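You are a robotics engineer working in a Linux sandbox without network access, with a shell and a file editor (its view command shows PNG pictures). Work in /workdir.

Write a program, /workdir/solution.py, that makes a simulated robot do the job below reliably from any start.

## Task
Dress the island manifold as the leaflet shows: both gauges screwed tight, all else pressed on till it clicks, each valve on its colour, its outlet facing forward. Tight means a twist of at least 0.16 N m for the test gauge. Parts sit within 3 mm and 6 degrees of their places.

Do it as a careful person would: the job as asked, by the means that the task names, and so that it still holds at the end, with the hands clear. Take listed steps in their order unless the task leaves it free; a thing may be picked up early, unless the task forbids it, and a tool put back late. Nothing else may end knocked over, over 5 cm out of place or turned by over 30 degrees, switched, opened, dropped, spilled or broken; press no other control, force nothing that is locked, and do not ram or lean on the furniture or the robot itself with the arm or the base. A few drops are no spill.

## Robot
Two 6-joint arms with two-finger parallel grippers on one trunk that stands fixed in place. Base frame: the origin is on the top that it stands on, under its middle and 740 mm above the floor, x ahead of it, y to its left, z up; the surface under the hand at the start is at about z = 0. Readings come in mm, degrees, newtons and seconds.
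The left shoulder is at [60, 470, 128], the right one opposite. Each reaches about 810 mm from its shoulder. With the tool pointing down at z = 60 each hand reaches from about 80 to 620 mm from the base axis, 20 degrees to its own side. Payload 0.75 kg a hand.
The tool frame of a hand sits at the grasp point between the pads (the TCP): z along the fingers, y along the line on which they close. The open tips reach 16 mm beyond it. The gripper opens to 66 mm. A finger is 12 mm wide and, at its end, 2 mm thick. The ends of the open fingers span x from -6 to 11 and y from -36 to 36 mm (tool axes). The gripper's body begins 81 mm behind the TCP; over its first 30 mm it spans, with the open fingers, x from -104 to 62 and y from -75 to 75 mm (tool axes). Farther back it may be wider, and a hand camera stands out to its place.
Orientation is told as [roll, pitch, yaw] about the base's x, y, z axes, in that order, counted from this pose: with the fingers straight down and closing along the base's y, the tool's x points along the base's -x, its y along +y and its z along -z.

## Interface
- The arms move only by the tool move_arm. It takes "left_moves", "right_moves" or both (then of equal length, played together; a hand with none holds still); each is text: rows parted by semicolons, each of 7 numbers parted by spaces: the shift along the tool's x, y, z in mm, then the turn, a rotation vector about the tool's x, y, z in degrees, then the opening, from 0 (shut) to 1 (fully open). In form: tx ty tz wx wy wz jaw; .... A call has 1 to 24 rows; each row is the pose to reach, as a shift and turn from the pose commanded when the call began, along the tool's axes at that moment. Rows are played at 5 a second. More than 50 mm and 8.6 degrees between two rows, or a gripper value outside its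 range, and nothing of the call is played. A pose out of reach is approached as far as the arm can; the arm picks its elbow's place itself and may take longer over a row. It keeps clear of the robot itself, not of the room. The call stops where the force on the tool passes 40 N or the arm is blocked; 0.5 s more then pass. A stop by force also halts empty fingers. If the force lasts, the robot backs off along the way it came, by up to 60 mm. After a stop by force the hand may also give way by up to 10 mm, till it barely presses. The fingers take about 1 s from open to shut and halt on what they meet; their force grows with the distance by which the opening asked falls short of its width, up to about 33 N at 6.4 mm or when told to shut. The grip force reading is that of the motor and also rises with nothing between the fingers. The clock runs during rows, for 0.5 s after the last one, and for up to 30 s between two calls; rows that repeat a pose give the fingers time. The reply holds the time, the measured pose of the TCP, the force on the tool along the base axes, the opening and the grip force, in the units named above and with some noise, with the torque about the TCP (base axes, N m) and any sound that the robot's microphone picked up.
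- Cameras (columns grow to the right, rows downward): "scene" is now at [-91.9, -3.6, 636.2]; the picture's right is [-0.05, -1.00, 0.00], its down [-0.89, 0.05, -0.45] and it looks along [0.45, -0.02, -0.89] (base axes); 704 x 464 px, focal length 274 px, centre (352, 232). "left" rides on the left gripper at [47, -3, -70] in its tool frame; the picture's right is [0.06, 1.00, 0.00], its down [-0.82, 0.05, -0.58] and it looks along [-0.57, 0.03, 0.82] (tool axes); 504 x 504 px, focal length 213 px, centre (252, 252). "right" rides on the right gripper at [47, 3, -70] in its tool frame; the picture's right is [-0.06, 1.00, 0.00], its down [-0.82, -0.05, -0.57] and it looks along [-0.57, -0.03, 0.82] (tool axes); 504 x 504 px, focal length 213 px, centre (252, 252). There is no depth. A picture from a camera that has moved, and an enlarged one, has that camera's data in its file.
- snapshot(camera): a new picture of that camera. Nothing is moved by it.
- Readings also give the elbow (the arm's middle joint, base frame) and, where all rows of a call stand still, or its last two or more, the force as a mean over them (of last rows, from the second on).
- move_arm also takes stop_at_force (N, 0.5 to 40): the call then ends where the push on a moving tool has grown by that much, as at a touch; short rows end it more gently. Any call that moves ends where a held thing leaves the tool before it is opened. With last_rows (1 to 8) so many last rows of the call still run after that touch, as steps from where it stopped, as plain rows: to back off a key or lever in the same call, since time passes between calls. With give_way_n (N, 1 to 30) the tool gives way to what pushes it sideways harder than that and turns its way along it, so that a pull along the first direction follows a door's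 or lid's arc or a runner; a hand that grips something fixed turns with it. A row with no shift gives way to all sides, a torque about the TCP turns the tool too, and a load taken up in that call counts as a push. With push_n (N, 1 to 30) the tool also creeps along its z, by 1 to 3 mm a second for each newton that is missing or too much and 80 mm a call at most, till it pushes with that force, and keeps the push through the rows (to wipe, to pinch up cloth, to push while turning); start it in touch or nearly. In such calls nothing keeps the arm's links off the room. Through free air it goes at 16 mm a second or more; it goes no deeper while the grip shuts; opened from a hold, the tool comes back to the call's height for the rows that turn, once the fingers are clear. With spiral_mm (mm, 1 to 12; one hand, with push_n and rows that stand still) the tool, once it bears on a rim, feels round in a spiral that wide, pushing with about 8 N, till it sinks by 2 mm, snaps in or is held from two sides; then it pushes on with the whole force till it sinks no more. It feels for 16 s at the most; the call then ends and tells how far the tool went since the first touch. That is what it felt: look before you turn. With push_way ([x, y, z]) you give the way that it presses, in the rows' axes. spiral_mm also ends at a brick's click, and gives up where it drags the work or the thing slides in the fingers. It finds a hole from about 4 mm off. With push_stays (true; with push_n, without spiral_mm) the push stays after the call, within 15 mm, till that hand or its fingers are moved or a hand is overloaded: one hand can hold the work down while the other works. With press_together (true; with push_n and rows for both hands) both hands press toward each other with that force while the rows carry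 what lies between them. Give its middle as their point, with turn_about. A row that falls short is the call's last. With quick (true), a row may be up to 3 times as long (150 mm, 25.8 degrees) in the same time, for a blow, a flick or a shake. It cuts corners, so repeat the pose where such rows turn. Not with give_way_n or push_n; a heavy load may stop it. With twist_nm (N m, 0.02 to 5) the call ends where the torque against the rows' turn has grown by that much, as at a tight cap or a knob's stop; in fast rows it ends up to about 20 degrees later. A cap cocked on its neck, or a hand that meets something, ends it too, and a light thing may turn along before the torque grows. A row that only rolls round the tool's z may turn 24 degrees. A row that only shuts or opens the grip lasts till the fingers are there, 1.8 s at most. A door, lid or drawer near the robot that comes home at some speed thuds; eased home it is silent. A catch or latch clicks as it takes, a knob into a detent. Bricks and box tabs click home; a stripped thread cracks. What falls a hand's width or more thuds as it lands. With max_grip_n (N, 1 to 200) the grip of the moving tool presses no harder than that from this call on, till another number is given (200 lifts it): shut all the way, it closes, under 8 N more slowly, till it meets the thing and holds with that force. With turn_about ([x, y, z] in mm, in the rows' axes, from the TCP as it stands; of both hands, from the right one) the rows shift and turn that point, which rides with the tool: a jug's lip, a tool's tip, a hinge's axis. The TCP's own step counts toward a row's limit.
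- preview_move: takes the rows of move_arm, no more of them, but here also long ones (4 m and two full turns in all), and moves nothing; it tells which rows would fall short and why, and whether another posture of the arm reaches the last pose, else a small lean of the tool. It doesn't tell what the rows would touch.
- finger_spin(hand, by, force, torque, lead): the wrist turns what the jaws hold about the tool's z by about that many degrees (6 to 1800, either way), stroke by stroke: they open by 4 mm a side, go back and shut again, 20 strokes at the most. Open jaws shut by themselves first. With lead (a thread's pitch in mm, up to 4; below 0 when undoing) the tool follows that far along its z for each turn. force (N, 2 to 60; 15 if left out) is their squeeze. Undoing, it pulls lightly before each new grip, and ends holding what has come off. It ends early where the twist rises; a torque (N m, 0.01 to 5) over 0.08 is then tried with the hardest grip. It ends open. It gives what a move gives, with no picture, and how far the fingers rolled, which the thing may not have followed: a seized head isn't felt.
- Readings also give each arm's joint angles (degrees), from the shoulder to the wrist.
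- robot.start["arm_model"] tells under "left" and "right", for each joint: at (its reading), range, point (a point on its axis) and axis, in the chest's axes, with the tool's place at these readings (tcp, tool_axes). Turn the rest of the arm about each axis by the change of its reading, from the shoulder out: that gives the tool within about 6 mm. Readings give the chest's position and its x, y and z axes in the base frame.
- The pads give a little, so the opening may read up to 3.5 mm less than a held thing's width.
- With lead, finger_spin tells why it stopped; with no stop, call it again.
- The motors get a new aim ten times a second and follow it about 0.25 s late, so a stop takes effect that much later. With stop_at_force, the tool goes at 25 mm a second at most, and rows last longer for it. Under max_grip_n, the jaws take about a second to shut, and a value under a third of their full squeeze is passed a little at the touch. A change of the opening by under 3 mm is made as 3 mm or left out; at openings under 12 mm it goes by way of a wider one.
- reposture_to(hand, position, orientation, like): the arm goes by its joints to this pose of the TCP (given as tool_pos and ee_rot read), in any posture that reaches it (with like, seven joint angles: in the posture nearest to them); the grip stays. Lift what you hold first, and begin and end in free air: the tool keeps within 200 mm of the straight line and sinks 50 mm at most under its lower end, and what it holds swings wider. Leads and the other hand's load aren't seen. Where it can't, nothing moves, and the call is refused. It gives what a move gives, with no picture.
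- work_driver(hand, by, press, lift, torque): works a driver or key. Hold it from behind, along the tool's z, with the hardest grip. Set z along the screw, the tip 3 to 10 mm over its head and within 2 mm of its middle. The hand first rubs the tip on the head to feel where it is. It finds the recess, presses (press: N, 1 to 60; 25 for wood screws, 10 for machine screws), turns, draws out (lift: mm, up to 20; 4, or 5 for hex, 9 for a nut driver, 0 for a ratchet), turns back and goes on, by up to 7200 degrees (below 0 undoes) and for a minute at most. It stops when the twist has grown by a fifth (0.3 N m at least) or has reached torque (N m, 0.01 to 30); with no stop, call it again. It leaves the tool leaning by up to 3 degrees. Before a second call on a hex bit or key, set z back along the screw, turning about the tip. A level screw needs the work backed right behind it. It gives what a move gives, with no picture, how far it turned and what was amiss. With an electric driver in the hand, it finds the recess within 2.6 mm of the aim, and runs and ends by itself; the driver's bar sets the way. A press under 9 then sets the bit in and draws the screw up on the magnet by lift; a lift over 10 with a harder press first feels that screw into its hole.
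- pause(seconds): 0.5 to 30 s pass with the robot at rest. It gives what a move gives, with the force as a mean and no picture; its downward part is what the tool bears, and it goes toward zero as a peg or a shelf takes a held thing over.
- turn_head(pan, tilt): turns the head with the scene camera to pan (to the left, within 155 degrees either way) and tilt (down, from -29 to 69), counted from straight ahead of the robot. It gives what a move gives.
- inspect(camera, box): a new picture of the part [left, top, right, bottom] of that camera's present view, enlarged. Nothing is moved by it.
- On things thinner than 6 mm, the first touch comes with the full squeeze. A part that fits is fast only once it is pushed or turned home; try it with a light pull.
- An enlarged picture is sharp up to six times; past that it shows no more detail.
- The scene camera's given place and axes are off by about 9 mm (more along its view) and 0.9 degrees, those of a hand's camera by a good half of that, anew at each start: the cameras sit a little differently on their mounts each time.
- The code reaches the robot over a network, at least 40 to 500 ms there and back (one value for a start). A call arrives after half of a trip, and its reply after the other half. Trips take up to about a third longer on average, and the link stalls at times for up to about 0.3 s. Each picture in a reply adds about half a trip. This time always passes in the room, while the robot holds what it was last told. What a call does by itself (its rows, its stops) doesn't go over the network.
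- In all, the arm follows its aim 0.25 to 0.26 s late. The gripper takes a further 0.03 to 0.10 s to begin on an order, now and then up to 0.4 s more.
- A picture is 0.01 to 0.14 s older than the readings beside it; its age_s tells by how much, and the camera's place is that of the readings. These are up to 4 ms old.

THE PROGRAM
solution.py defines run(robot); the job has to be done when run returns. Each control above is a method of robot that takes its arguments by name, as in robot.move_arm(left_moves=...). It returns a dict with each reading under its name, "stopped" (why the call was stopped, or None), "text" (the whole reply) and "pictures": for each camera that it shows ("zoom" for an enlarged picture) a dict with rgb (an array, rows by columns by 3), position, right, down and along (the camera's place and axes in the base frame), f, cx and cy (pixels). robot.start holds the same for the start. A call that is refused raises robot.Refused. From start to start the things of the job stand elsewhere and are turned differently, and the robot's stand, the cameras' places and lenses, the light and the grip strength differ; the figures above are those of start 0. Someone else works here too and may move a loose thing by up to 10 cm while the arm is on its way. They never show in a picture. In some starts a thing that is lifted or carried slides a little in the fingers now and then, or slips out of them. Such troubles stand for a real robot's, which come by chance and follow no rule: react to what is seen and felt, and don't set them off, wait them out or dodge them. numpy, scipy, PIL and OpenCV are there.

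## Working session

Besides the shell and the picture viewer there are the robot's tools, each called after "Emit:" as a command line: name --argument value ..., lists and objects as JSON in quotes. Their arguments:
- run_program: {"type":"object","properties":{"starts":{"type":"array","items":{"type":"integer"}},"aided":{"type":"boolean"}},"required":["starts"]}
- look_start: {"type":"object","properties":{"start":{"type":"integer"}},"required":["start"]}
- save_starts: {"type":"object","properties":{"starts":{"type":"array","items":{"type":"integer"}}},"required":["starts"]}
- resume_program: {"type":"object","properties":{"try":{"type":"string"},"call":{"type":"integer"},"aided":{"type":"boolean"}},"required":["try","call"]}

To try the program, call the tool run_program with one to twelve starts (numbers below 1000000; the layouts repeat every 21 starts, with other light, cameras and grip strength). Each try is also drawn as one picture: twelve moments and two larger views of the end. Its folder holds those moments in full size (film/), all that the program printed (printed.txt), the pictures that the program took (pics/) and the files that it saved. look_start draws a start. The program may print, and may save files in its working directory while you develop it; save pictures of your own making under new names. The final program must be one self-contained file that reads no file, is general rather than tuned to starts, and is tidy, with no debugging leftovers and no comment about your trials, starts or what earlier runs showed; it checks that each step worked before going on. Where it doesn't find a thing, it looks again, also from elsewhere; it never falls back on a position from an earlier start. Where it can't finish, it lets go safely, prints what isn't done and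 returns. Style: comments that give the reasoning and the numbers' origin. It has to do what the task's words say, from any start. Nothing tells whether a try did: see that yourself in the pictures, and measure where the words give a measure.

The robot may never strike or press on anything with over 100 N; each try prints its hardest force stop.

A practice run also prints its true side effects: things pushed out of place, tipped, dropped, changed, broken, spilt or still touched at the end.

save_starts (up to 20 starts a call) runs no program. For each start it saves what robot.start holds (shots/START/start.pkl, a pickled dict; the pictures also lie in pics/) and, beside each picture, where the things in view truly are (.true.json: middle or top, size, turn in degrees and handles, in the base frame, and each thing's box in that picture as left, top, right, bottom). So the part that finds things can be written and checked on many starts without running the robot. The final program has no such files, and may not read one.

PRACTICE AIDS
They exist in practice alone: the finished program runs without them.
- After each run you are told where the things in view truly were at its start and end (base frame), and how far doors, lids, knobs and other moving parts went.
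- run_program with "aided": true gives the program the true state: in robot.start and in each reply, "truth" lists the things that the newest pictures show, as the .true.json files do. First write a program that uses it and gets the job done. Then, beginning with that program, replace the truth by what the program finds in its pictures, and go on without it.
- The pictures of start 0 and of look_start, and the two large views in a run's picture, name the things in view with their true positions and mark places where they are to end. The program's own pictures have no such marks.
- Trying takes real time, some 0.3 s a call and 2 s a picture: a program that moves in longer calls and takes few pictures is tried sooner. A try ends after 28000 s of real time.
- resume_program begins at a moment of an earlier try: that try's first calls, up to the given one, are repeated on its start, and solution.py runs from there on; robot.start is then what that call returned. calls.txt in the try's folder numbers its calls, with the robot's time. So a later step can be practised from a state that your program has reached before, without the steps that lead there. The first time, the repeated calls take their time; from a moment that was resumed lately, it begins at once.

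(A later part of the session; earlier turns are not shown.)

```bash
cd /workdir; cat src/d_see.py src/e_body.py
```

```text
# --------------------------------------------------------------------------------------------------
# Seeing: a picture's colours are read as materials, and shapes are fitted to it.
# --------------------------------------------------------------------------------------------------

WOOD_TINT = np.array([1.0, 0.825, 0.635], np.float32)       # the bench top, measured against the leaflet's white
BIN_LOW, BIN_STEP, BIN_COUNT = np.array([0.05, 0.0, -2.6]), np.array([0.008, 0.008, 0.15]), np.array([96, 90, 26])


def colour_features(colour):
    """Share of red, share of blue and log brightness. The small floor calms the grain in dark pixels."""
    total = colour.sum(-1) + 0.09
    return np.stack([(colour[..., 0] + 0.03) / total, (colour[..., 2] + 0.03) / total, np.log(total / 2.55)], -1)


def colour_bins(colour):
    cell = np.clip(((colour_features(colour) - BIN_LOW) / BIN_STEP).astype(np.int32), 0, BIN_COUNT - 1)
    return (cell[..., 0] * BIN_COUNT[1] + cell[..., 1]) * BIN_COUNT[2] + cell[..., 2]


def likelihood_table():
    """Log likelihood of each colour bin under each material. WOOD and OTHER stand for any background."""
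    centres = BIN_LOW + (np.indices(BIN_COUNT).reshape(3, -1).T + 0.5) * BIN_STEP
    density = np.zeros((OTHER + 1, len(centres)))
    for material, weight, mean, spread, (a, b, c) in COLOURS:
        covariance = np.outer(spread, spread) * [[1, a, b], [a, 1, c], [b, c, 1]]
        square = np.sum((centres - mean) @ inv(covariance) * (centres - mean), 1)
        density[material] += weight * np.exp(-square / 2) / np.sqrt(np.linalg.det(2 * np.pi * covariance))
    clutter = density[:OTHER].mean(0)
    density[WOOD] = density[OTHER] = 0.8 * density[WOOD] + 0.1 * density[BOARD] + 0.05 * density[BLACK] + 0.05 * clutter
    return np.log(density + 0.15).astype(np.float32)


LIKELIHOOD = likelihood_table()
LIKELIEST = LIKELIHOOD.argmax(0)
EVIDENCE = np.clip(LIKELIHOOD - LIKELIHOOD[WOOD], -2, 2) / 2     # for a material against the background, -1 to 1


def camera_pose(picture):
    axes = np.array([picture["right"], picture["down"], picture["along"]], float).T
    return from_step([*picture["position"], *Rotation.from_matrix(axes).as_rotvec(degrees=True)])


class View:
    """A picture, where it was taken from, and the robot's own parts that may stand in it."""

    def __init__(self, picture, pose, wood_rgb, screens=()):
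        self.pose, self.screens = pose, list(screens)
        self.focal, self.centre = picture["f"], np.array([picture["cx"], picture["cy"]]) - 0.5
        self.colour = cv2.GaussianBlur(picture["rgb"].astype(np.float32), (0, 0), 0.7) * (WOOD_TINT / np.float32(wood_rgb))
        self.size = np.array(self.colour.shape[1::-1])
        self.bins = colour_bins(self.colour)
        self.uncover()

    @property
    def eye(self):
        return self.pose[:3, 3]

    def project(self, points):
        local = (points - self.eye) @ self.pose[:3, :3]
        return self.focal * local[..., :2] / np.maximum(local[..., 2:], 1e-3) + self.centre

    def rays(self, pixels):
        return unit(np.c_[(pixels - self.centre) / self.focal, np.ones(len(pixels))]) @ self.pose[:3, :3].T

    def holds(self, pixels, margin=0):
        return np.all((pixels >= margin) & (pixels <= self.size - 1 - margin), -1)

    def on_level(self, pixels, height):
        rays = self.rays(pixels)
        return self.eye + rays * (height - self.eye[2]) / np.minimum(rays[:, 2:], -1e-3)

    def cover(self, things, nearer=0):
        """Note, for every fourth pixel, how far away the things block the sight."""
        columns, rows = np.meshgrid(*(np.arange(2, size + 2, 4) for size in self.size))
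        depth, _, _ = cast_all(things, self.eye, self.rays(np.c_[columns.ravel(), rows.ravel()] - 0.5))
        self.depth = np.minimum(self.depth, depth.reshape(rows.shape) - nearer)

    def uncover(self):
        self.depth = np.full((self.size[::-1] + 3) // 4, np.inf)

    def per_mm(self, point):
        return self.focal / max((point - self.eye) @ self.pose[:3, 2], 20)


def placed(group, pose):
    return [(shape, pose @ local) for shape, local in group]


def expected_edges(things, view, others):
    """Where edges between two materials should show: points, picture normals and both materials."""
    points, ways = [], []
    for shape, pose in things:
        local, way = shape.contour(carry(inv(pose), view.eye))
        points.append(carry(pose, local))
        ways.append(way @ pose[:3, :3].T * shape.spacing)
    points, ways = np.concatenate(points), np.concatenate(ways)
    pixels = view.project(points)
    along = view.project(points + ways) - pixels
    # Samples closer than 3 px tell nothing new: thin them out evenly.
    keep = view.holds(pixels, 4) & (np.arange(len(points)) * 0.618034 % 1 < norm(along, axis=1) / 3)
    points, pixels, normals = points[keep], pixels[keep], unit(along[keep] @ [[0, 1], [-1, 0]])
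    beside = pixels[:, None] + normals[:, None] * np.array([-2.2, -0.6, 0.6, 2.2])[:, None]
    hits = cast_all(things + others + view.screens, view.eye, view.rays(beside.reshape(-1, 2)))
    depth, material, owner = (values.reshape(-1, 4) for values in hits)
    material[material == OTHER] = WOOD
    front = np.where(depth[:, 1] < depth[:, 2], 1, 2)[:, None]
    distance = norm(points - view.eye, axis=1)
    shows = ((np.abs(np.take_along_axis(depth, front, 1)[:, 0] - distance) < 2 + 6 * np.sqrt(distance / view.focal))
             & (np.take_along_axis(owner, front, 1)[:, 0] < len(things)) & (depth.min(1) > distance - 14)
             & (material[:, 0] == material[:, 1]) & (material[:, 2] == material[:, 3]) & (material[:, 1] != material[:, 2]))
    return points[shows], normals[shows], material[shows, 1:3]


def find_edges(view, pixels, normals, materials, reach):
    """Search up to reach px along each normal for a colour step between the two materials; NaN for none."""
    steps = np.arange(-reach - 3, reach + 4)
    line = pixels[:, None] + normals[:, None] * steps[:, None]
    aside = (normals @ [[0, 1.2], [-1.2, 0]])[:, None]
    colour = sum(cv2.remap(view.colour, np.float32(line + side * aside), None, cv2.INTER_LINEAR,
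                           borderMode=cv2.BORDER_REPLICATE) for side in (-1, 0, 1)) / 3
    bins = colour_bins(colour)
    vote = np.clip(LIKELIHOOD[materials[:, :1], bins] - LIKELIHOOD[materials[:, 1:], bins], -2, 2) / 2
    before = (vote[:, :-6] + vote[:, 1:-5]) / 2
    after = (vote[:, 5:-1] + vote[:, 6:]) / 2
    slope = norm(colour[:, 2:] - colour[:, :-2], axis=2)
    left, here, right = slope[:, 1:-3], slope[:, 2:-2], slope[:, 3:-1]
    score = before - after + here / (here.max(1, keepdims=True) + 0.02) - 0.7 * (steps[3:-3] / reach) ** 2
    score[(here < left) | (here < right) | (here < 0.04) | (before - after < 0.7)] = -np.inf
    rows, best = np.arange(len(pixels)), score.argmax(1)
    left, here, right = left[rows, best], here[rows, best], right[rows, best]
    offset = best - reach + 0.5 * (left - right) / np.minimum(left - 2 * here + right, -1e-6)
    return np.where(np.isfinite(score[rows, best]), offset, np.nan)


class Fit:
    """pose; share of the expected edges that were found in place; their number; the step's covariance."""

    def __init__(self, pose, share, count, covariance):
        self.pose, self.share, self.count, self.covariance = pose, share, count, covariance

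    @property
    def doubt(self):
        return np.sqrt(np.diag(self.covariance))


def fit_edges(group, pose, views, others, frame, sigma, reaches, centre=None):
    """Move a rigid group of shapes from pose till its edges lie on those in the views.

    The group is expected at centre (pose if left out), give or take sigma: three shifts along and three
    turns about the axes of frame. reaches are the search lengths of the rounds, in mm at the group."""
    centre = pose if centre is None else centre
    step = to_step(inv(frame) @ pose @ inv(centre) @ frame)
    prior = np.diag(1 / np.square(sigma, dtype=float))
    information, share, count = prior, 0.0, 0
    for reach_mm in reaches:
        found, expected = [], 0
        for view in views:
            points, normals, materials = expected_edges(placed(group, pose), view, others)
            if len(points) < 6:
                continue
            pixels = view.project(points)
            scale = view.focal / np.median(norm(points - view.eye, axis=1))
            reach = int(np.clip(np.ceil(reach_mm * scale), 2, 40))
            offset = find_edges(view, pixels, normals, materials, reach)
            hit = np.isfinite(offset)
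            expected += len(points)
            # An edge is good to half a pixel, and the shapes to 0.12 mm.
            found.append((view, carry(inv(pose), points[hit]), normals[hit], np.sum(pixels * normals, 1)[hit] + offset[hit],
                          np.hypot(0.5, 0.12 * scale), reach))
        if not expected:
            break
        for tighten in (2, 3, 5, 8):
            moved = frame @ from_step(step)
            information, pull, count = prior.copy(), -prior @ step, 0
            for view, local, normals, target, noise, reach in found:
                points = carry(pose, local)
                miss = target - np.sum(view.project(points) * normals, 1)
                seen = (points - view.eye) @ view.pose[:3, :3]
                slope = np.c_[normals, -np.sum(normals * seen[:, :2], 1) / seen[:, 2]] * view.focal / seen[:, 2:]
                slope = slope @ view.pose[:3, :3].T @ frame[:3, :3]
                jacobian = np.c_[slope, np.radians(np.cross((points - moved[:3, 3]) @ frame[:3, :3], slope))]
                width = max(reach / tighten, 1.3 * noise)
                # Neighbouring samples err alike: count about four as one.
                weight = 1 / (1 + (miss / width) ** 2) ** 2 / (4 * noise ** 2)
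                information += jacobian.T @ (jacobian * weight[:, None])
                pull += jacobian.T @ (weight * miss)
                count += np.sum(np.abs(miss) < 2.5 * noise)
            step = step + np.linalg.solve(information, pull)
            pose = frame @ from_step(step) @ inv(frame) @ centre
        share = count / expected
    return Fit(pose, share, count, np.linalg.inv(information))


def skin(shape, eye, rays_across):
    """Points spread evenly over the shape as seen from eye, their materials and the mm2 that each stands for."""
    way = unit(shape.middle - eye)
    across = unit(np.cross(way, np.eye(3)[np.abs(way).argmin()]))
    pitch = 2.2 * shape.radius / rays_across
    cells = grid(span(1.1 * shape.radius, pitch), span(1.1 * shape.radius, pitch))
    rays = unit(shape.middle + cells[:, :1] * across + cells[:, 1:] * np.cross(way, across) - eye)
    depth, material = shape.cast(eye, rays)
    keep = np.isfinite(depth) & (material != OTHER) & (material != BOARD)
    return eye + rays[keep] * depth[keep, None], material[keep], pitch ** 2


@functools.cache
def far_skin(shape, direction):
    return skin(shape, shape.middle + 500 * unit(np.array(direction)), 20)


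def skin_in_view(shape, pose, view):
    """The same for a small thing, in the base frame; kept for directions some 14 degrees apart."""
    direction = unit(carry(inv(pose), view.eye) - shape.middle)
    points, materials, area = far_skin(shape, tuple(np.round(4 * direction)))
    return carry(pose, points), materials, area


def evidence(view, points, materials):
    """For each point, how much its pixel speaks for its material (0 where it can't be seen), and whether it can."""
    pixels = view.project(points)
    column, row = np.moveaxis(np.clip(pixels + 0.5, 0, view.size - 1).astype(int), -1, 0)
    shows = view.holds(pixels) & (norm(points - view.eye, axis=-1) < view.depth[row // 4, column // 4] + 3)
    return EVIDENCE[materials, view.bins[row, column]] * shows, shows


# --------------------------------------------------------------------------------------------------
# The robot's body: kinematics, and the room that it takes up.
# --------------------------------------------------------------------------------------------------

# Six joints with a ball wrist. The link lengths are those of robot.start["arm_model"].
SHOULDERS = {"left": (60, 470, 128), "right": (60, -470, 128)}
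UPPER_ARM, FOREARM, HAND = (60, 0, 300), 300, 200
FULL_GAP = 66
PAD = shift(3, 0, 7)        # where the pads hold best, in tool axes: the tips then clear the bench beside a lying valve
# The range that plans may use: inside the joints' own, short of a straight elbow (11) and a straight wrist (0).
JOINT_LOW, JOINT_HIGH = np.array([-150, -70, 30, -110, 14, -168]), np.array([150, 66, 168, 110, 120, 168])


def arm_links(shoulder, joints):
    """The frames of upper arm, forearm and tool."""
    q = np.moveaxis(joints, -1, 0)
    upper = shoulder @ rot_z(q[0]) @ rot_y(q[1])
    fore = upper @ shift(*UPPER_ARM) @ rot_y(q[2] - 90)
    return upper, fore, fore @ shift(FOREARM) @ rot_x(q[3]) @ rot_y(q[4]) @ rot_x(q[5]) @ rot_y(90) @ shift(z=HAND)


def arm_joints(shoulder, tool):
    """The joint angles for a tool pose, elbow up and wrist bent down; NaN out of reach."""
    wrist = inv(shoulder) @ tool @ shift(z=-HAND) @ rot_y(-90)
    x, y, z = np.moveaxis(wrist[..., :3, 3], -1, 0)
    upper, crook, far = norm(UPPER_ARM), bearing(UPPER_ARM[2], UPPER_ARM[0]), norm(wrist[..., :3, 3], axis=-1)
    with np.errstate(invalid="ignore"):
        at_shoulder = np.degrees(np.arccos((upper ** 2 + far ** 2 - FOREARM ** 2) / (2 * upper * far)))
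        at_elbow = np.degrees(np.arccos((upper ** 2 + FOREARM ** 2 - far ** 2) / (2 * upper * FOREARM)))
    swing, lean, bend = bearing(x, y), 90 - crook - at_shoulder - bearing(np.hypot(x, y), z), 180 + crook - at_elbow
    rest = rot_y(90 - lean - bend) @ rot_z(-swing) @ wrist
    return np.stack([swing, lean, bend, bearing(-rest[..., 2, 0], rest[..., 1, 0]), angle_between(rest[..., :3, 0], X),
                     bearing(rest[..., 0, 2], rest[..., 0, 1])], -1)


def joint_room(joints):
    """How far the nearest joint is inside its range; below 0 outside of it or out of reach."""
    room = np.minimum(joints - JOINT_LOW, JOINT_HIGH - joints)
    # Rolled inward, the second camera would meet the forearm 20 degrees before the wrist's stop.
    fold = JOINT_HIGH[4] - joints[..., 4] + 20 * np.minimum(np.cos(np.radians(joints[..., 5])), 0)
    return np.nan_to_num(np.minimum(room.min(-1), fold), nan=-90)


# The gripper in tool axes, measured from pictures. A finger: z, x from, x to, thickness.
FINGER = np.array([(-56, -28, 28, 26), (-12, -8, 17, 12), (16, -1, 7, 2)])
# Its boxes, each x, y and z from and to: rail, hand camera, motor, second camera, its arm, wrist.
GRIPPER_BOXES = [((-36, 38), (-76, 76), (-97, -74)), ((38, 62), (-12, 12), (-92, -68)),
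                 ((-44, 14), (-30, 30), (-135, -97)), ((-112, -60), (-26, 26), (-135, -96)),
                 ((-60, -40), (-15, 15), (-135, -115)), ((-30, 30), (-30, 30), (-235, -135))]


def finger_shape(side):
    shape = Shape(10)
    for (z0, *back), (z1, *front) in zip(FINGER, FINGER[1:]):
        low, high = (rectangle((x0, x1), sorted((0, side * thick))) for x0, x1, thick in (back, front))
        shape.prism(SAME, low, z0, z1, OTHER, high)
    return shape.box(SAME, (-26, 26), sorted((0, side * 33)), (-76, -56), OTHER).done()         # its slide


def boxes_shape(*boxes):
    shape = Shape(20)
    for box in boxes:
        shape.box(SAME, *box, OTHER)
    return shape.done()


FINGER_SHAPES = {side: finger_shape(side) for side in (-1, 1)}
LINK_BOXES = ([((-32, 32), (-50, 50), (0, 330)), ((0, 90), (-50, 50), (270, 330))], [((0, 330), (-45, 45), (-35, 35))], GRIPPER_BOXES)
LINK_SHAPES = [boxes_shape(*boxes) for boxes in LINK_BOXES]
# What stands still on the bench: each arm's plate, turret and motor box, and the camera's mast on its foot.
MAST = shift(z=60) @ rot_y(-15)
STAND_SOLIDS = [Solid(shift(z=-100), 0, 100, 2000), Solid(SAME, 0, 65, 47), Solid(SAME, 65, 140, 38), Solid(MAST, 0, 600, 20)] + [
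    solid for x, y, _ in SHOULDERS.values() for solid in (
        Solid(shift(x, y), 0, 22, 104), Solid(shift(x, y), 0, 175, 68), box_solid(shift(x, y), (-200, 0), (-55, 55), (0, 70)))]
STAND = Shape(20).turned(SAME, (48, 0), OTHER, (48, 65), OTHER, (38, 65), OTHER, (38, 140)).turned(MAST, (18, 0), OTHER, (18, 480))
for x, y, _ in SHOULDERS.values():
    STAND.turned(shift(x, y), (104, 0), OTHER, (104, 22), OTHER, (68, 22), OTHER, (68, 175), OTHER, (0, 175))
STAND.done()


def box_balls(box, pitch):
    """Balls (x, y, z, radius) that fill a box out to its edges."""
    radius = min(high - low for low, high in box) / 2
    middles = grid(*[np.linspace(low + radius, high - radius, int(np.ceil((high - low - 2 * radius) / pitch)) + 1)
                     for low, high in box])
    return np.c_[middles, np.full(len(middles), 1.3 * radius)]


# The arm's links and the gripper's body keep 3 mm more distance than the fingers, whose place is known best.
SPARE = [0, 0, 0, 3]
FOREARM_BALLS = np.array([(x, 0, 0, 42) for x in range(0, 301, 60)]) + SPARE
GRIPPER_BALLS = np.concatenate([box_balls(box, 30) for box in GRIPPER_BOXES]) + SPARE
FINGER_POINTS = np.array([(x, y, z, 0) for z in (16, 11, 5, -3, -12, -23, -34, -45, -56, -66)
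                          for x in np.linspace(*(np.interp(z, FINGER[:, 0], FINGER[:, i]) for i in (1, 2)), 3)
                          for y in (0, np.interp(z, FINGER[:, 0], FINGER[:, 3]) + 7 * (z < -50))])


def gripper_balls(gap):
    """In tool axes, for one opening or for each of many."""
    finger = FINGER_POINTS + np.multiply.outer(gap, [(0, 0.5, 0, 0)])
    return np.concatenate([finger, finger * (1, -1, 1, 1), np.broadcast_to(GRIPPER_BALLS, np.shape(gap) + GRIPPER_BALLS.shape)], -2)


def carry_balls(pose, balls):
    middles = carry(pose, balls[..., :3])
    return np.concatenate([middles, np.broadcast_to(balls[..., 3:], middles.shape[:-1] + (1,))], -1)


def finger_things(tool, gap):
    return [(shape, tool @ shift(y=side * gap / 2)) for side, shape in FINGER_SHAPES.items()]


def gripper_solids(tool, gap):
    """The gripper as an obstacle to the other hand; each finger is a stair of boxes."""
    solids = [box_solid(tool, *box) for box in GRIPPER_BOXES]
    for back, front in itertools.pairwise((-76, -40, -26, -12, 2, 16)):
        x0, x1, thick = (np.interp(back, FINGER[:, 0], FINGER[:, i]) for i in (1, 2, 3))
        solids += [box_solid(tool, (x0, x1), side * (gap / 2 + np.array([0, thick])), (back, front)) for side in (-1, 1)]
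    return solids
```

```bash
cd /workdir; cat src/f_arm.py src/g_world.py
```

```text
# --------------------------------------------------------------------------------------------------
# An arm. It is steered in true poses: its readings and commands are off by the joints' offsets, which
# are measured on the manifold, and its commands also have to make up for sag and friction.
# --------------------------------------------------------------------------------------------------

# All four are measured from the difference between commanded and read joint angles.
SAG_PER_M = np.array([0, 1.6, 1.8, 6, 2, 0])                # degrees per metre of the hand's lever
ELBOW_SAG_PER_M = 1.8                                       # the same, for the elbow's lever about the shoulder
FRICTION = np.array([0.1, 0.55, 0.47, 0.1, 0.25, 0.15])     # degrees by which a moving joint trails
STIFFNESS = np.array([5, 6.5, 6.5, 1.5, 1.35, 1])           # N m per degree
CAMERA_AT = {"left": (47.25, -2.8, -69.9), "right": (47.25, 2.8, -69.9)}
ROW_MM, ROW_DEGREES, ROWS = 45, 8, 24                       # just inside the limits of move_arm


def levers(shoulder, joints, link, point):
    """The shift of a link's point for each joint's turn, in metres per radian."""
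    nudged = joints[..., None, :] + 0.01 * np.r_[np.zeros((1, 6)), np.eye(6)]
    places = (arm_links(shoulder, nudged)[link] @ shift(*point))[..., :3, 3]
    return (places[..., 1:, :] - places[..., :1, :]) / np.radians(10)


def row_text(steps, jaw):
    return ";".join(" ".join(f"{value:.3f}" for value in (*step, jaw)) for step in steps)


class Arm:
    def __init__(self, robot, name):
        self.robot, self.name, self.shoulder = robot, name, shift(*SHOULDERS[name])
        self.side = np.sign(SHOULDERS[name][1])
        self.offsets, self.trim, self.way, self.jaw = np.zeros(6), np.zeros(6), np.zeros(6), 1.0
        self.note(robot.start)
        self.command, self.synced = self.read, False
        camera = camera_pose(robot.start["pictures"][name])
        self.given_mount = inv(self.read) @ camera
        self.given_mount[:3, 3] = CAMERA_AT[name]
        self.mount = self.given_mount
        # The readings of the tool's place and of its camera's place differ by a fixed fraction of a mm.
        self.bias = shift(*(self.read @ self.given_mount - camera)[:3, 3])

    def note(self, reply):
        roll, pitch, yaw = reply[f"{self.name}_ee_rot"]
        self.read = shift(*reply[f"{self.name}_tool_pos"]) @ rot_z(yaw) @ rot_y(pitch) @ rot_x(roll) @ rot_y(180)
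        self.gap = reply[f"{self.name}_finger_gap"]
        self.force, self.torque = np.array(reply[f"{self.name}_force"]), np.array(reply[f"{self.name}_wrist_torque"])
        self.stopped = reply.get("stopped")
        self.heard = " ".join(line for line in reply.get("text", "").splitlines() if line.startswith("heard"))

    def joints_at(self, tool):
        return arm_joints(self.shoulder, tool)

    def tool_at(self, joints):
        return arm_links(self.shoulder, joints)[2]

    @property
    def joints(self):
        return self.joints_at(self.read) + self.offsets

    @property
    def tool(self):
        return self.tool_at(self.joints)

    def read_joints(self, picture):
        return self.joints_at(self.bias @ camera_pose(picture) @ inv(self.given_mount))

    def aim(self, joints):
        """The joint angles to command so that the arm comes to the given ones."""
        sag = (SAG_PER_M * levers(self.shoulder, joints, 2, (0, 0, -100))[..., 2]
               + ELBOW_SAG_PER_M * levers(self.shoulder, joints, 0, UPPER_ARM)[..., 2])
        return joints - self.offsets + sag + self.trim

    def send(self, poses, **options):
        """Play commanded poses as rows. False if the robot stopped them."""
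        for first in range(0, len(poses), ROWS):
            rows = poses[first:first + ROWS]
            reply = self.robot.move_arm(**{f"{self.name}_moves": row_text(to_step(inv(self.command) @ rows), self.jaw)}, **options)
            self.note(reply)
            self.command = rows[-1]
            if self.stopped or "out of reach" in reply["text"]:
                self.command, self.synced = self.tool_at(self.aim(self.joints)), False
                self.stopped = self.stopped or "out of reach"
                return False
        return True

    def sync(self):
        """After a stop the robot's command is known only roughly: set it anew, in free air."""
        if not self.synced:
            goal = self.tool_at(self.aim(self.joints))
            angles = Rotation.from_matrix((goal @ rot_y(180))[:3, :3]).as_euler("xyz", degrees=True)
            swing, lean, bend, twist, pitch, roll = self.joints_at(goal).tolist()
            like = [-self.side * swing, lean, 0, bend, -self.side * twist, pitch, -self.side * roll]
            self.note(self.robot.reposture_to(hand=self.name, position=goal[:3, 3].tolist(), orientation=angles.tolist(), like=like))
            self.command, self.synced = goal, True

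    def rows_along(self, aims, step):
        """Rows that lead from the present command through the aims, straight in joint angles."""
        corners = np.r_[[self.joints_at(self.command)], aims]
        fine = np.concatenate([corners[:1]] + [np.linspace(a, b, 13)[1:] for a, b in zip(corners, corners[1:])])
        poses = self.tool_at(fine)
        hops = to_step(inv(poses[:-1]) @ poses[1:])
        effort = np.r_[0, np.cumsum(np.maximum(norm(hops[:, :3], axis=1) / step, norm(hops[:, 3:], axis=1) / ROW_DEGREES) + 1e-6)]
        stops = np.linspace(0, effort[-1], int(effort[-1]) + 2)[1:]
        return self.tool_at(np.stack([np.interp(stops, effort, angles) for angles in fine.T], -1))

    def follow(self, path, step=ROW_MM, way=None, **options):
        """Go through true joint angles. Each joint is aimed ahead by its friction, in its last direction or in way."""
        path = np.atleast_2d(path)
        if joint_room(path).min() < -5:
            raise Trouble("a pose is out of reach")
        if way is None:
            way = np.clip(np.diff(np.r_[[self.joints], path], axis=0) / FRICTION, -1, 1)
        rows = self.rows_along(self.aim(path) + FRICTION * way, step)
        return self.send(np.r_[rows, rows[-1:]], **options)

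    def line(self, goal, start=None):
        """Joint angles along the straight line to a true pose."""
        start = self.tool if start is None else start
        step = to_step(inv(start) @ goal)
        count = int(max(norm(step[:3]) / 20, norm(step[3:]) / 5)) + 1
        return self.joints_at(start @ from_step(np.arange(1, count + 1)[:, None] / count * step))

    def slide(self, goal, step=15):
        if not self.follow(self.line(goal), step):
            raise Trouble(f"the {self.name} arm was stopped: {self.stopped}")

    def heading(self, goal, direction):
        """The sense in which each joint turns as the tool passes goal in that direction."""
        return np.where(self.joints_at(goal) > self.joints_at(shift(*(-10 * direction)) @ goal), 1.0, -1.0)

    def settle(self, goal, direction, tolerance, point=SAME):
        """Bring the tool's point to its place at goal, ready to go on in direction without a sideways lurch.

        A joint sticks within its friction, so each try backs all joints off and comes in anew from the same side."""
        joints, self.way = self.joints_at(goal), self.heading(goal, direction)
        if joint_room(joints) < -5:
            raise Trouble("a pose is out of reach")
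        for _ in range(5):
            back, there = self.aim(joints) + np.array([-(FRICTION + 0.25), FRICTION]) * self.way
            rows = self.rows_along([back], 20)
            if not self.send(np.r_[rows, rows[-1:], self.tool_at(np.array([(back + there) / 2, there, there]))]):
                raise Trouble(f"the {self.name} arm was stopped: {self.stopped}")
            miss = to_step(inv(goal @ point) @ self.tool @ point)
            if norm(miss[:3]) < tolerance and norm(miss[3:]) < 0.7:
                break
            self.trim = np.clip(self.trim + joints - self.joints, -2.5, 2.5)

    def advance(self, goal, step, push=0.0):
        """Go on from a settled pose. To push down, each joint is aimed ahead by as much as that force bends it."""
        joints = self.joints_at(goal)
        bend = levers(self.shoulder, joints, 2, PAD[:3, 3]) @ (-push * Z) / STIFFNESS
        rows = self.rows_along([self.aim(joints) + FRICTION * self.way + bend], step)
        return self.send(np.r_[rows, rows[-1:]])

    def roll(self, angle, step, sink=0.0, **options):
        """Roll the wrist alone, and go along the tool's z by sink."""
        count = int(np.ceil(abs(angle) / step))
        shares = np.arange(1, count + 1) / count
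        return self.send(self.command @ shift(z=sink * shares) @ rot_z(angle * shares), **options)

    def set_jaw(self, gap, **options):
        self.jaw = float(np.clip(gap / FULL_GAP, 0, 1))
        self.send(np.array([self.command] * 2), **options)
# --------------------------------------------------------------------------------------------------
# The world: what is known to be where, pictures of it, and ways through it.
# --------------------------------------------------------------------------------------------------

TRAVEL_ROOM = 16                                            # mm kept from everything on the way
MM_PER_DEGREE = np.array([10, 10, 8, 3.5, 3.5, 2])          # the most that a joint's turn moves the hand


def pointing_down(x, y, z, yaw=0.0):
    """A tool pose with the fingers straight down; at yaw 0 its camera looks along the base's x."""
    return shift(x, y, z) @ rot_z(yaw) @ rot_y(180)


class Part:
    """A loose or fitted part. While a hand holds it, grip is its pose in that hand's tool frame."""

    def __init__(self, kind, pose):
        self.kind, self.pose = kind, pose
        self.seat = self.hand = self.grip = self.width = None
        self.home = False                                   # on its seat and clicked or tight
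        self.cleared = False                                # known to stay in reach while the manifold is dressed
        self.failed = []                                    # arms and tool poses with which taking it went wrong

    @property
    def place(self):
        return (self.pose @ self.kind.middle)[:3, 3]


class World:
    def __init__(self, robot):
        self.robot = robot
        self.arms = [Arm(robot, name) for name in SHOULDERS]
        self.manifold = self.leaflet = self.block = None
        self.parts, self.wood, self.scene_fix = [], {}, SAME
        self.lost_near, self.calm = np.array([150.0, 0, 0]), True

    def other(self, arm):
        return self.arms[arm is self.arms[0]]

    def load(self, arm):
        return next((part for part in self.parts if part.hand is arm), None)

    @property
    def loose(self):
        return [part for part in self.parts if not part.hand and not part.seat]

    def on_seat(self, seat):
        return next((part for part in self.parts if part.seat is seat), None)

    def things(self, *without):
        """Shapes and poses of all that is known to stand on the bench."""
        fixed = zip((MANIFOLD, LEAFLET, BLOCK), (self.manifold, self.leaflet, self.block))
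        loose = [(part.kind.shape, part.pose) for part in self.parts if not part.hand and part not in without]
        return [thing for thing in fixed if thing[1] is not None] + loose

    def solids(self, *without):
        fixed = zip((MANIFOLD_SOLIDS, LEAFLET_SOLIDS, [BLOCK_SOLID]), (self.manifold, self.leaflet, self.block))
        loose = [(part.kind.solids, part.pose) for part in self.parts if not part.hand and part not in without]
        return STAND_SOLIDS + [solid.moved(pose) for solids, pose in [*fixed, *loose] if pose is not None for solid in solids]

    def arm_solids(self, arm):
        upper, fore, tool = arm_links(arm.shoulder, arm.joints)
        solids = [box_solid(link, *box) for link, boxes in zip((upper, fore), LINK_BOXES) for box in boxes]
        load = self.load(arm)
        return solids + gripper_solids(tool, arm.gap) + ([solid.moved(tool @ load.grip) for solid in load.kind.solids] if load else [])

    # Pictures

    def screens(self, looking=None):
        things = [(STAND, SAME)]
        for arm in self.arms:
            if arm is not looking:
                links = arm_links(arm.shoulder, arm.joints)
                things += [*zip(LINK_SHAPES, links), *finger_things(links[2], arm.gap)]
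        return things

    def view(self, camera, picture, pose, screens):
        if camera not in self.wood:
            # The bench top is each camera's grey card: it fills most of the first picture.
            plain = View(picture, pose, np.ones(3))
            pixels = plain.project(grid(range(120, 560, 10), range(-560, 570, 10), [0]))
            column, row = pixels[plain.holds(pixels)].astype(int).T
            self.wood[camera] = np.median(picture["rgb"][row, column], 0)
        return View(picture, pose, self.wood[camera], screens)

    def look(self, arm):
        """The view from a hand; its joints and tool are those at the moment of the picture."""
        picture = self.robot.snapshot(camera=arm.name)["pictures"][arm.name]
        read = arm.read_joints(picture)
        tool = arm.tool_at(read + arm.offsets)
        view = self.view(arm.name, picture, tool @ arm.mount, self.screens(arm) + finger_things(tool, arm.gap))
        view.arm, view.read, view.tool = arm, read, tool
        return view

    def look_scene(self, point=None, half=(0, 0)):
        """The view from the head, whole or enlarged to so many mm to each side of a point and above and below it."""
        if point is None:
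            picture = self.robot.snapshot(camera="scene")["pictures"]["scene"]
        else:
            whole = self.overview
            reach = np.minimum(np.multiply(half, whole.per_mm(point)), whole.size / 2 - 1)
            middle = np.clip(whole.project(point), reach, whole.size - reach)
            box = np.r_[middle - reach, middle + reach].astype(int).tolist()
            picture = self.robot.inspect(camera="scene", box=box)["pictures"]["zoom"]
        view = self.view("scene", picture, self.scene_fix @ camera_pose(picture), self.screens())
        if point is None:
            self.overview = view
        return view

    # Ways

    def room(self, arm, joints, solids, gap, extra=np.zeros((0, 4))):
        """The clearance of forearm and hand, with extra balls in the tool frame, at each set of joint angles."""
        room, reached = np.full(len(joints), -99.0), joint_room(joints) > -5
        _, fore, tool = arm_links(arm.shoulder, joints[reached])
        hand = gripper_balls(np.broadcast_to(gap, len(joints))[reached])
        balls = np.concatenate([carry_balls(fore, FOREARM_BALLS), carry_balls(tool, hand), carry_balls(tool, extra)], 1)
        room[reached] = clearance(balls, solids)
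        return room

    def route(self, arm, goal):
        """The shortest free way to goal that is straight in joint angles, with up to two corners; None if there is none."""
        start, load = arm.joints, self.load(arm)
        solids = self.solids() + self.arm_solids(self.other(arm))
        gap, extra = (arm.gap, carry_balls(load.grip, load.kind.balls)) if load else (arm.jaw * FULL_GAP, np.zeros((0, 4)))
        ends = np.array([start, goal])
        end_room, end_places = self.room(arm, ends, solids, gap, extra), arm.tool_at(ends)[:, :3, 3]
        # Corners: the ends lifted, and points between them with the arm leant back, which lifts the hand and draws it in.
        lifted = arm.joints_at(shift(z=[[40], [90], [150]]) @ arm.tool_at(ends)).reshape(-1, 6)
        leant = [start + share * (goal - start) + (0, -lean, fold * lean, 0, (1 - fold) * lean / 2, 0)
                 for share in (0, 0.5, 1) for lean in (8, 18, 32) for fold in (0, 0.9)]
        corners = np.r_[lifted, leant, [self.parking(arm)]]
        nodes = np.r_[ends, corners[self.room(arm, corners, solids, gap, extra) > TRAVEL_ROOM]]
        length = norm((nodes[:, None] - nodes) * MM_PER_DEGREE, axis=2)

        @functools.cache
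        def free(a, b):
            joints = np.linspace(nodes[a], nodes[b], int(length[a, b] / 15) + 2)
            away = norm(arm.tool_at(joints)[:, None, :3, 3] - end_places, axis=2)
            # An end may be closer to things than the way should be; then the room has to grow from there.
            needed = np.minimum(TRAVEL_ROOM, np.min(end_room - 2 + 0.15 * away, 1))
            return np.all(self.room(arm, joints, solids, gap, extra) >= needed)

        ways = [(0, *via, 1) for count in range(3) for via in itertools.permutations(range(2, len(nodes)), count)]
        for way in sorted(ways, key=lambda way: sum(length[leg] + 40 for leg in itertools.pairwise(way))):
            if all(free(*leg) for leg in itertools.pairwise(way)):
                return nodes[list(way[1:])]
        return None

    def travel(self, arm, goal):
        """Take the arm to these joint angles, if need be after getting the other arm out of the way."""
        if joint_room(goal) < -5:
            raise Trouble("a pose is out of reach")
        other = self.other(arm)
        if not self.parked(other) and not self.load(other):
            if self.room(arm, goal[None], self.arm_solids(other), FULL_GAP)[0] < 30 or self.route(arm, goal) is None:
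                if not self.parked(arm, goal):
                    self.park(other)
        corners = self.route(arm, goal)
        if corners is None:
            raise Trouble(f"the {arm.name} arm finds no free way")
        arm.trim = np.zeros(6)
        arm.sync()
        for corner in corners:                              # a call each: the arm trails its rows and would cut the corners
            if not arm.follow(corner):
                raise Trouble(f"the {arm.name} arm was stopped: {arm.stopped}")

    def parking(self, arm):
        """Beside the bench's working area and above all on it, out of the head's sight of it."""
        return arm.joints_at(pointing_down(270, 500 * arm.side, 280))

    def parked(self, arm, joints=None):
        return np.abs((arm.joints if joints is None else joints) - self.parking(arm)).max() < 8

    def park(self, arm):
        if not self.parked(arm):
            self.travel(arm, self.parking(arm))
```

```bash
cd /workdir; cat src/h_measure.py src/i_find.py
```

```text
# --------------------------------------------------------------------------------------------------
# Measuring the manifold, and by it the errors of the arms and the cameras.
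# --------------------------------------------------------------------------------------------------


def search_bench(view, points, materials, signs, around, reach, turn, step):
    """The pose within reach mm and turn degrees of around at which the points have their materials (sign -1: have not)."""
    shifts = grid(span(reach, step), span(reach, step), [0])[:, None]
    best = []
    for yaw in span(turn, step / 3):
        votes = np.sum(signs * evidence(view, carry(around @ rot_z(yaw), points) + shifts, materials)[0], 1)
        best.append((votes.max(), shift(*shifts[votes.argmax(), 0]) @ around @ rot_z(yaw)))
    return max(best, key=lambda found: found[0])[1]


def search_turn(view, pose, turn):
    """The manifold's rough pose in the view of a camera that may be turned by up to so many degrees."""
    points, materials, _ = skin(MANIFOLD, carry(inv(pose), view.eye), 70)
    turns = view.pose @ from_step(grid([0], [0], [0], *[span(turn, 1.75)] * 3)) @ inv(view.pose)
    return turns[evidence(view, carry(turns @ pose, points), materials)[0].sum(1).argmax()] @ pose


def fit_manifold(world, view, pose, reaches, sigma=(15, 15, 15, 5, 5, 5)):
    """The manifold's pose as this view has it."""
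    fitted = [(part.kind.shape, inv(world.manifold) @ part.pose) for part in world.parts if part.seat]
    load = [(part.kind.shape, part.hand.tool @ part.grip) for part in world.parts if part.hand]
    return fit_edges([(MANIFOLD, SAME)], pose, [view], placed(fitted, pose) + load, pose @ shift(z=50), sigma, reaches)


def find_manifold(world):
    """Roughly, from the head: its place is known to a centimetre only."""
    whole = world.look_scene()
    pose = shift(330)                                       # the middle of where both arms reach
    for reach, turn, step in ((200, 30, 10), (12, 4, 3)):
        points, materials, _ = skin(MANIFOLD, carry(inv(pose), whole.eye), 50)
        pose = search_bench(whole, points, materials, 1, pose, reach, turn, step)
    close = world.look_scene(carry(pose, (0, 0, 40)), (250, 140))
    fit = fit_edges([(MANIFOLD, SAME)], pose, [close], [], pose, (15, 15, 8, 1, 1, 4), (8, 4, 2, 1.5))
    if fit.share < 0.4:
        raise Trouble("the manifold is not in sight")
    return close, fit.pose


def find_leaflet(world):
    whole = world.look_scene()
    others = [(MANIFOLD, world.manifold)]
    whole.cover(others + whole.screens)
    # White things stand behind it too, so its outline counts: white just inside of its sides and foot, none outside.
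    rim = np.r_[grid((-235, -220, -200, -185, 185, 200, 220, 235), range(15, 240, 25)), grid(range(-180, 181, 20), (-25, -10, 10, 25))]
    inside = (np.abs(rim[:, 0]) < 210) & (rim[:, 1] > 0)
    points = carry(LEAFLET_SHEET, np.c_[0 * rim[:, 0], rim])
    pose = search_bench(whole, points, WHITE, np.where(inside, 1, -1), world.manifold @ shift(220), 150, 24, 10)
    return fit_edges([(LEAFLET, SAME)], pose, [whole], others, pose, (20, 20, 0.1, 0.1, 0.1, 8), (20, 10, 6, 4)).pose


def flat(pose):
    return shift(*pose[:2, 3]) @ rot_z(bearing(*pose[:2, 0]))


def looking_at(arm, target, distance, yaw, tilt=0.0, roll=0.0):
    """Tool poses whose camera has target in the middle of its picture; at yaw 0 it looks away from the shoulder."""
    x, y, z = np.moveaxis(np.asarray(target, float), -1, 0)
    outward = bearing(x - arm.shoulder[0, 3], y - arm.shoulder[1, 3])
    return (shift(x, y, z) @ rot_z(outward + yaw) @ rot_y(-tilt) @ rot_x(roll) @ rot_y(180)
            @ shift(*np.moveaxis(-np.multiply.outer(distance, arm.mount[:3, 2]) - arm.mount[:3, 3], -1, 0)))


def stations(world, arm, count):
    """Joint angles from which the hand sees the manifold, spread as widely as can be over all joints."""
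    x, y, distance, yaw, tilt, roll = grid((-40, 60), (-20, 60, 140), (230, 290), range(-150, 151, 30), (-24, -8, 10), (-18, 0, 18)).T
    target = carry(world.manifold, np.c_[x, y * arm.side, 50 + 0 * x])
    tools = looking_at(arm, target, distance, yaw, tilt, roll)
    joints = arm.joints_at(tools)
    # The arm is not measured yet and may be 25 mm from where it reads.
    joints = joints[(joint_room(joints) > 6) & (tools[:, 2, 3] > 160) & (tools[:, 2, 2] < -0.85)]
    joints = joints[world.room(arm, joints, world.solids(), FULL_GAP) >= 30]
    spread = joints / joints.std(0)
    chosen = [norm(spread - spread.mean(0), axis=1).argmin()]
    while len(chosen) < count:
        chosen.append(norm(spread[:, None] - spread[chosen], axis=2).min(1).argmax())
    return sorted(joints[chosen], key=lambda station: station[5])


def adjust(world, sightings):
    """Solve for the manifold's place, the joints' offsets and the cameras' mounts; returns each sighting's misfit."""
    # What to expect of them, from the robot's description: the manifold, then joints and mount of each arm.
    sigma = np.r_[30, 30, 5, [1.5, 1.5, 1.5, 3, 3, 3, 6, 6, 10, 0.5, 0.5, 0.5] * 2]
    first = world.manifold

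    def misfits(values):
        world.manifold = first @ shift(*values[:2]) @ rot_z(values[2])
        for arm, own in zip(world.arms, values[3:].reshape(2, 12)):
            arm.offsets, arm.mount = own[:6], arm.given_mount @ from_step(own[6:])
        poses = [inv(world.manifold) @ view.arm.tool_at(view.read + view.arm.offsets) @ view.arm.mount @ seen for view, seen in sightings]
        # Flexing that offsets can't express leaves about 0.7 mm and 0.25 degrees.
        return to_step(shift(z=-50) @ np.array(poses) @ shift(z=50)) / (0.7, 0.7, 0.7, 0.25, 0.25, 0.25)

    solved = least_squares(lambda scaled: np.r_[misfits(scaled * sigma).ravel(), scaled], np.zeros(27), loss="soft_l1", f_scale=2)
    return np.sqrt(np.mean(misfits(solved.x * sigma) ** 2, 1))


def register(world, view, seen):
    """Correct a view's pose, given where it has the manifold."""
    fix = world.manifold @ inv(seen)
    view.pose = fix @ view.pose
    view.screens = [(shape, pose if shape is STAND else fix @ pose) for shape, pose in view.screens]


def calibrate(world):
    """Returns the hands' views, which also show what lies close to the manifold."""
    close, seen = find_manifold(world)
    world.manifold = flat(seen)
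    world.leaflet = find_leaflet(world)
    sightings = []
    for arm in world.arms:
        good = 0
        for station in stations(world, arm, 7):
            world.travel(arm, station)
            view = world.look(arm)
            fit = fit_manifold(world, view, search_turn(view, world.manifold, 7), (12, 6, 3, 1.5))
            if fit.share > 0.45 and fit.count > 150:
                sightings.append((view, inv(view.pose) @ fit.pose))
                adjust(world, sightings)
                good += 1
        world.park(arm)
        if good < 4:
            raise Trouble(f"the {arm.name} hand doesn't see the manifold well")
    world.scene_fix = world.manifold @ inv(seen) @ world.scene_fix
    world.leaflet = find_leaflet(world)
    for view, seen in sightings:
        register(world, view, view.pose @ seen)
    return [view for view, _ in sightings]
# --------------------------------------------------------------------------------------------------
# Finding the loose parts.
# --------------------------------------------------------------------------------------------------


def upright(pose):
    return pose[2, 2] > 0.97


def level(pose):
    """A round part's pose, spun about its axis so that its y is level: then some of its grasps close level too."""
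    return pose if abs(pose[2, 2]) > 0.97 else pose @ rot_z(bearing(*pose[2, :2]) + 180)


def in_block(kind, pose):
    return kind in (RED_PIPE, BLUE_PIPE) and upright(pose)


def on_bench(place):
    """Within the arms' reach, on the bench that they stand on."""
    return -120 < place[0] < 720 and abs(place[1]) < 650


def part_skin(kind, pose, view):
    points, materials, area = skin_in_view(kind.shape, pose, view)
    free = points[:, 2] > (BLOCK_TOP if in_block(kind, pose) else -np.inf)
    return points[free], materials[free], area


def support(kind, pose, view, reach=0.0, step=1.0):
    """Slide the part over the bench by up to reach. At the best place: the mm2 that speak for it, those in sight, the pose."""
    points, materials, area = part_skin(kind, pose, view)
    shifts = grid(span(reach, step), span(reach, step), [0])
    votes, shows = evidence(view, points + shifts[:, None], materials)
    best = np.argmax(votes.sum(1) - 0.05 * norm(shifts, axis=1))
    return votes[best].sum() * area, shows[best].sum() * area, shift(*shifts[best]) @ pose


def patches(view, material):
    """The middle pixels of patches of that material which no known thing accounts for."""
    covered = cv2.dilate(np.isfinite(view.depth).astype(np.uint8), np.ones((2, 2))).repeat(4, 0).repeat(4, 1)
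    mask = (LIKELIEST[view.bins] == material) & (EVIDENCE[material, view.bins] > 0.5) & (covered[:view.size[1], :view.size[0]] == 0)
    _, _, stats, middles = cv2.connectedComponentsWithStats(cv2.morphologyEx(mask.astype(np.uint8), cv2.MORPH_OPEN, np.ones((2, 2))))
    places = view.on_level(middles, 20)
    # The smallest mark is a valve's band seen end on, the largest a gauge's dial.
    return [middle for middle, place, area in zip(middles[1:], places[1:], stats[1:, 4])
            if on_bench(place) and area > 12 and 50 < area / view.per_mm(place) ** 2 < 3500]


def explain(kind, view, pixel, material, rests):
    """The pose, among the ways to rest, in which the part has that material at the pixel and suits the picture best."""
    tries = []
    for rest in rests:
        for yaw in range(0, 360, 20) if kind.outlet or abs(rest[2, 2]) < 0.97 else [0]:
            pose = shift(*view.on_level(pixel[None], (rest @ kind.middle)[2, 3])[0, :2]) @ rot_z(yaw) @ rest
            points, materials, _ = part_skin(kind, pose, view)
            if np.any(materials == material):
                mark = points[materials == material].mean(0)
                tries.append(support(kind, shift(*(view.on_level(pixel[None], mark[2])[0] - mark)) @ pose, view, 10, 5))
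    if not tries:
        return None
    pose = max(tries, key=lambda found: found[0])[2]
    middle = shift(*(pose @ kind.middle)[:2, 3])
    tries = [support(kind, middle @ rot_z(yaw) @ inv(middle) @ pose, view, 4, 2) for yaw in (0, -7, 7, -14, 14)]
    return max(tries, key=lambda found: found[0])


def rested(kind, pose):
    """The pose set right onto the bench, if it is nearly so: the bench is known better than a picture tells height and lean."""
    middle = pose @ kind.middle
    for rest in kind.rests:
        own = middle if kind.outlet or abs(rest[2, 2]) > 0.97 else level(middle)
        miss = own @ inv(rest @ kind.middle)
        if angle_between(miss[:3, 2], Z) < 10 and abs(middle[2, 3] - (rest @ kind.middle)[2, 3]) < 7:
            turned = rot_z(bearing(*miss[:2, 0])) @ rest
            return shift(*(middle - turned @ kind.middle)[:2, 3]) @ turned
    return pose


def fit_resting(kind, pose, views, others, reaches):
    """Fit a part that rests on something: free to slide and turn, but hardly to rise or lean."""
    frame = shift(*(pose @ kind.middle)[:3, 3])
    if in_block(kind, pose):
        others = others + [(BLOCK, shift(*pose[:2, 3]))]
    fit = fit_edges([(kind.shape, SAME)], pose, views, others, frame, (8, 8, 1, 1, 1, 12), reaches)
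    fit.pose = rested(kind, fit.pose)
    return fit


class Candidate:
    """A part that one view suggests, weighed in all views."""

    def __init__(self, kind, pose, views):
        self.kind, self.pose = kind, pose
        self.weigh(views)

    def weigh(self, views):
        place = (self.pose @ self.kind.middle)[:3, 3]
        views = [view for view in views if view.holds(view.project(place), -20)]
        speaks, shows = np.array([support(self.kind, self.pose, view, 3, 3)[:2] for view in views] + [(0, 1)]).T
        sharpness = np.array([min(view.per_mm(place), 1.5) for view in views] + [1])
        self.views = [views[i] for i in np.argsort(-speaks[:-1] * sharpness[:-1])[:3] if speaks[i] > 0]
        self.share = np.sum(speaks * sharpness) / np.sum(shows * sharpness)
        self.area = speaks.max()


def missing(world):
    counts = {kind: sum(seat.kind is kind for seat in SEATS) - sum(part.kind is kind for part in world.parts) for kind in KINDS}
    return [kind for kind, count in counts.items() if count > 0]


def place_block(world):
    """The block is of the bench's colour, so it is placed by the two pipes in it."""
    feet = [part.pose[:3, 3] for part in world.parts if in_block(part.kind, part.pose) and not part.seat and not part.hand]
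    if len(feet) == 2:
        world.block = shift(*np.mean(feet, 0)[:2]) @ rot_z(bearing(*(feet[0] - feet[1])[:2]) + 90)


def detect(world, views, unusual=False):
    """Add those of the missing parts that the views show."""
    for view in views:
        view.uncover()
        view.cover(world.things(*world.parts) + view.screens)
        view.cover([(part.kind.shape, part.pose) for part in world.parts], 30)
    # A cap looks much like a piece of a valve, so the first round only takes what accounts for more than a cap can.
    for least, view in itertools.product((600, 150), views):
        candidates, wanted = [], missing(world)
        for material in {mark for kind in wanted for mark in kind.marks}:
            for pixel, kind in itertools.product(patches(view, material), wanted):
                found = material in kind.marks and explain(kind, view, pixel, material, kind.rests[:None if unusual else kind.usual])
                if found and found[0] > max(least, 0.3 * found[1]):
                    candidates.append(Candidate(kind, found[2], views))
        # The part that accounts for most goes first, and hides its pixels from the smaller ones that might be a piece of it.
        for candidate in sorted(candidates, key=lambda candidate: -candidate.area * candidate.share):
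            candidate.weigh(views)
            if candidate.kind in missing(world) and candidate.share > 0.35 and candidate.area * candidate.share > least:
                fit = fit_resting(candidate.kind, candidate.pose, candidate.views, world.things(), (5, 3, 2))
                core = grid([0], [0], np.linspace(8, candidate.kind.length - 8, 5), [0])
                apart = in_block(candidate.kind, fit.pose) or clearance(carry_balls(fit.pose[None], core), world.solids())[0] > 2
                if fit.share > 0.35 and fit.count > 30 and apart:
                    world.parts.append(Part(candidate.kind, fit.pose))
                    place_block(world)
                    for other in views:
                        other.cover([(candidate.kind.shape, fit.pose)], 30)


def scene_tiles(world):
    """The bench as the head sees it, enlarged about three times."""
    return [world.look_scene(np.array([x, y, 0.0]), (250, 180)) for x in (130, 450) for y in (400, 0, -400)]


def lookout(world, arm, target, yaws=range(-150, 151, 30), distance=240):
    """The nearest free joint angles from which the hand looks steeply down on target; None if there are none."""
    yaw, tilt = grid(yaws, (-30, -15, 0, 15)).T
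    tools = looking_at(arm, target, distance, yaw, tilt)
    joints = arm.joints_at(tools)
    free = (joint_room(joints) > 3) & (world.room(arm, joints, world.solids(), FULL_GAP) > TRAVEL_ROOM + 4)
    cost = np.abs(tilt + 30) + 0.2 * np.abs(joints[:, 5] - arm.joints[5])
    return joints[free][cost[free].argmin()] if free.any() else None


def survey(world, views=(), near=(), unusual=False):
    """Look for the missing parts: from the head, then with the hands wherever the head's sight is blocked."""
    for arm in world.arms:
        world.park(arm)
    views = scene_tiles(world) + list(views)
    detect(world, views, unusual)
    round_manifold = carry(world.manifold, [(130, 120, 0), (130, -120, 0), (0, 270, 0), (0, -270, 0), (0, 70, 0), (0, -70, 0)])
    beside = [(x, side * y, 0) for x, y in ((500, 330), (300, 520), (20, 150)) for side in (1, -1)]
    for target in np.array([*near, *round_manifold, *beside]):
        if not missing(world):
            break
        arm = world.arms[int(target[1] < 0)]
        station = lookout(world, arm, target)
        if station is not None:
            world.travel(arm, station)
            views.insert(0, world.look(arm))
            detect(world, views[:1], unusual)
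```

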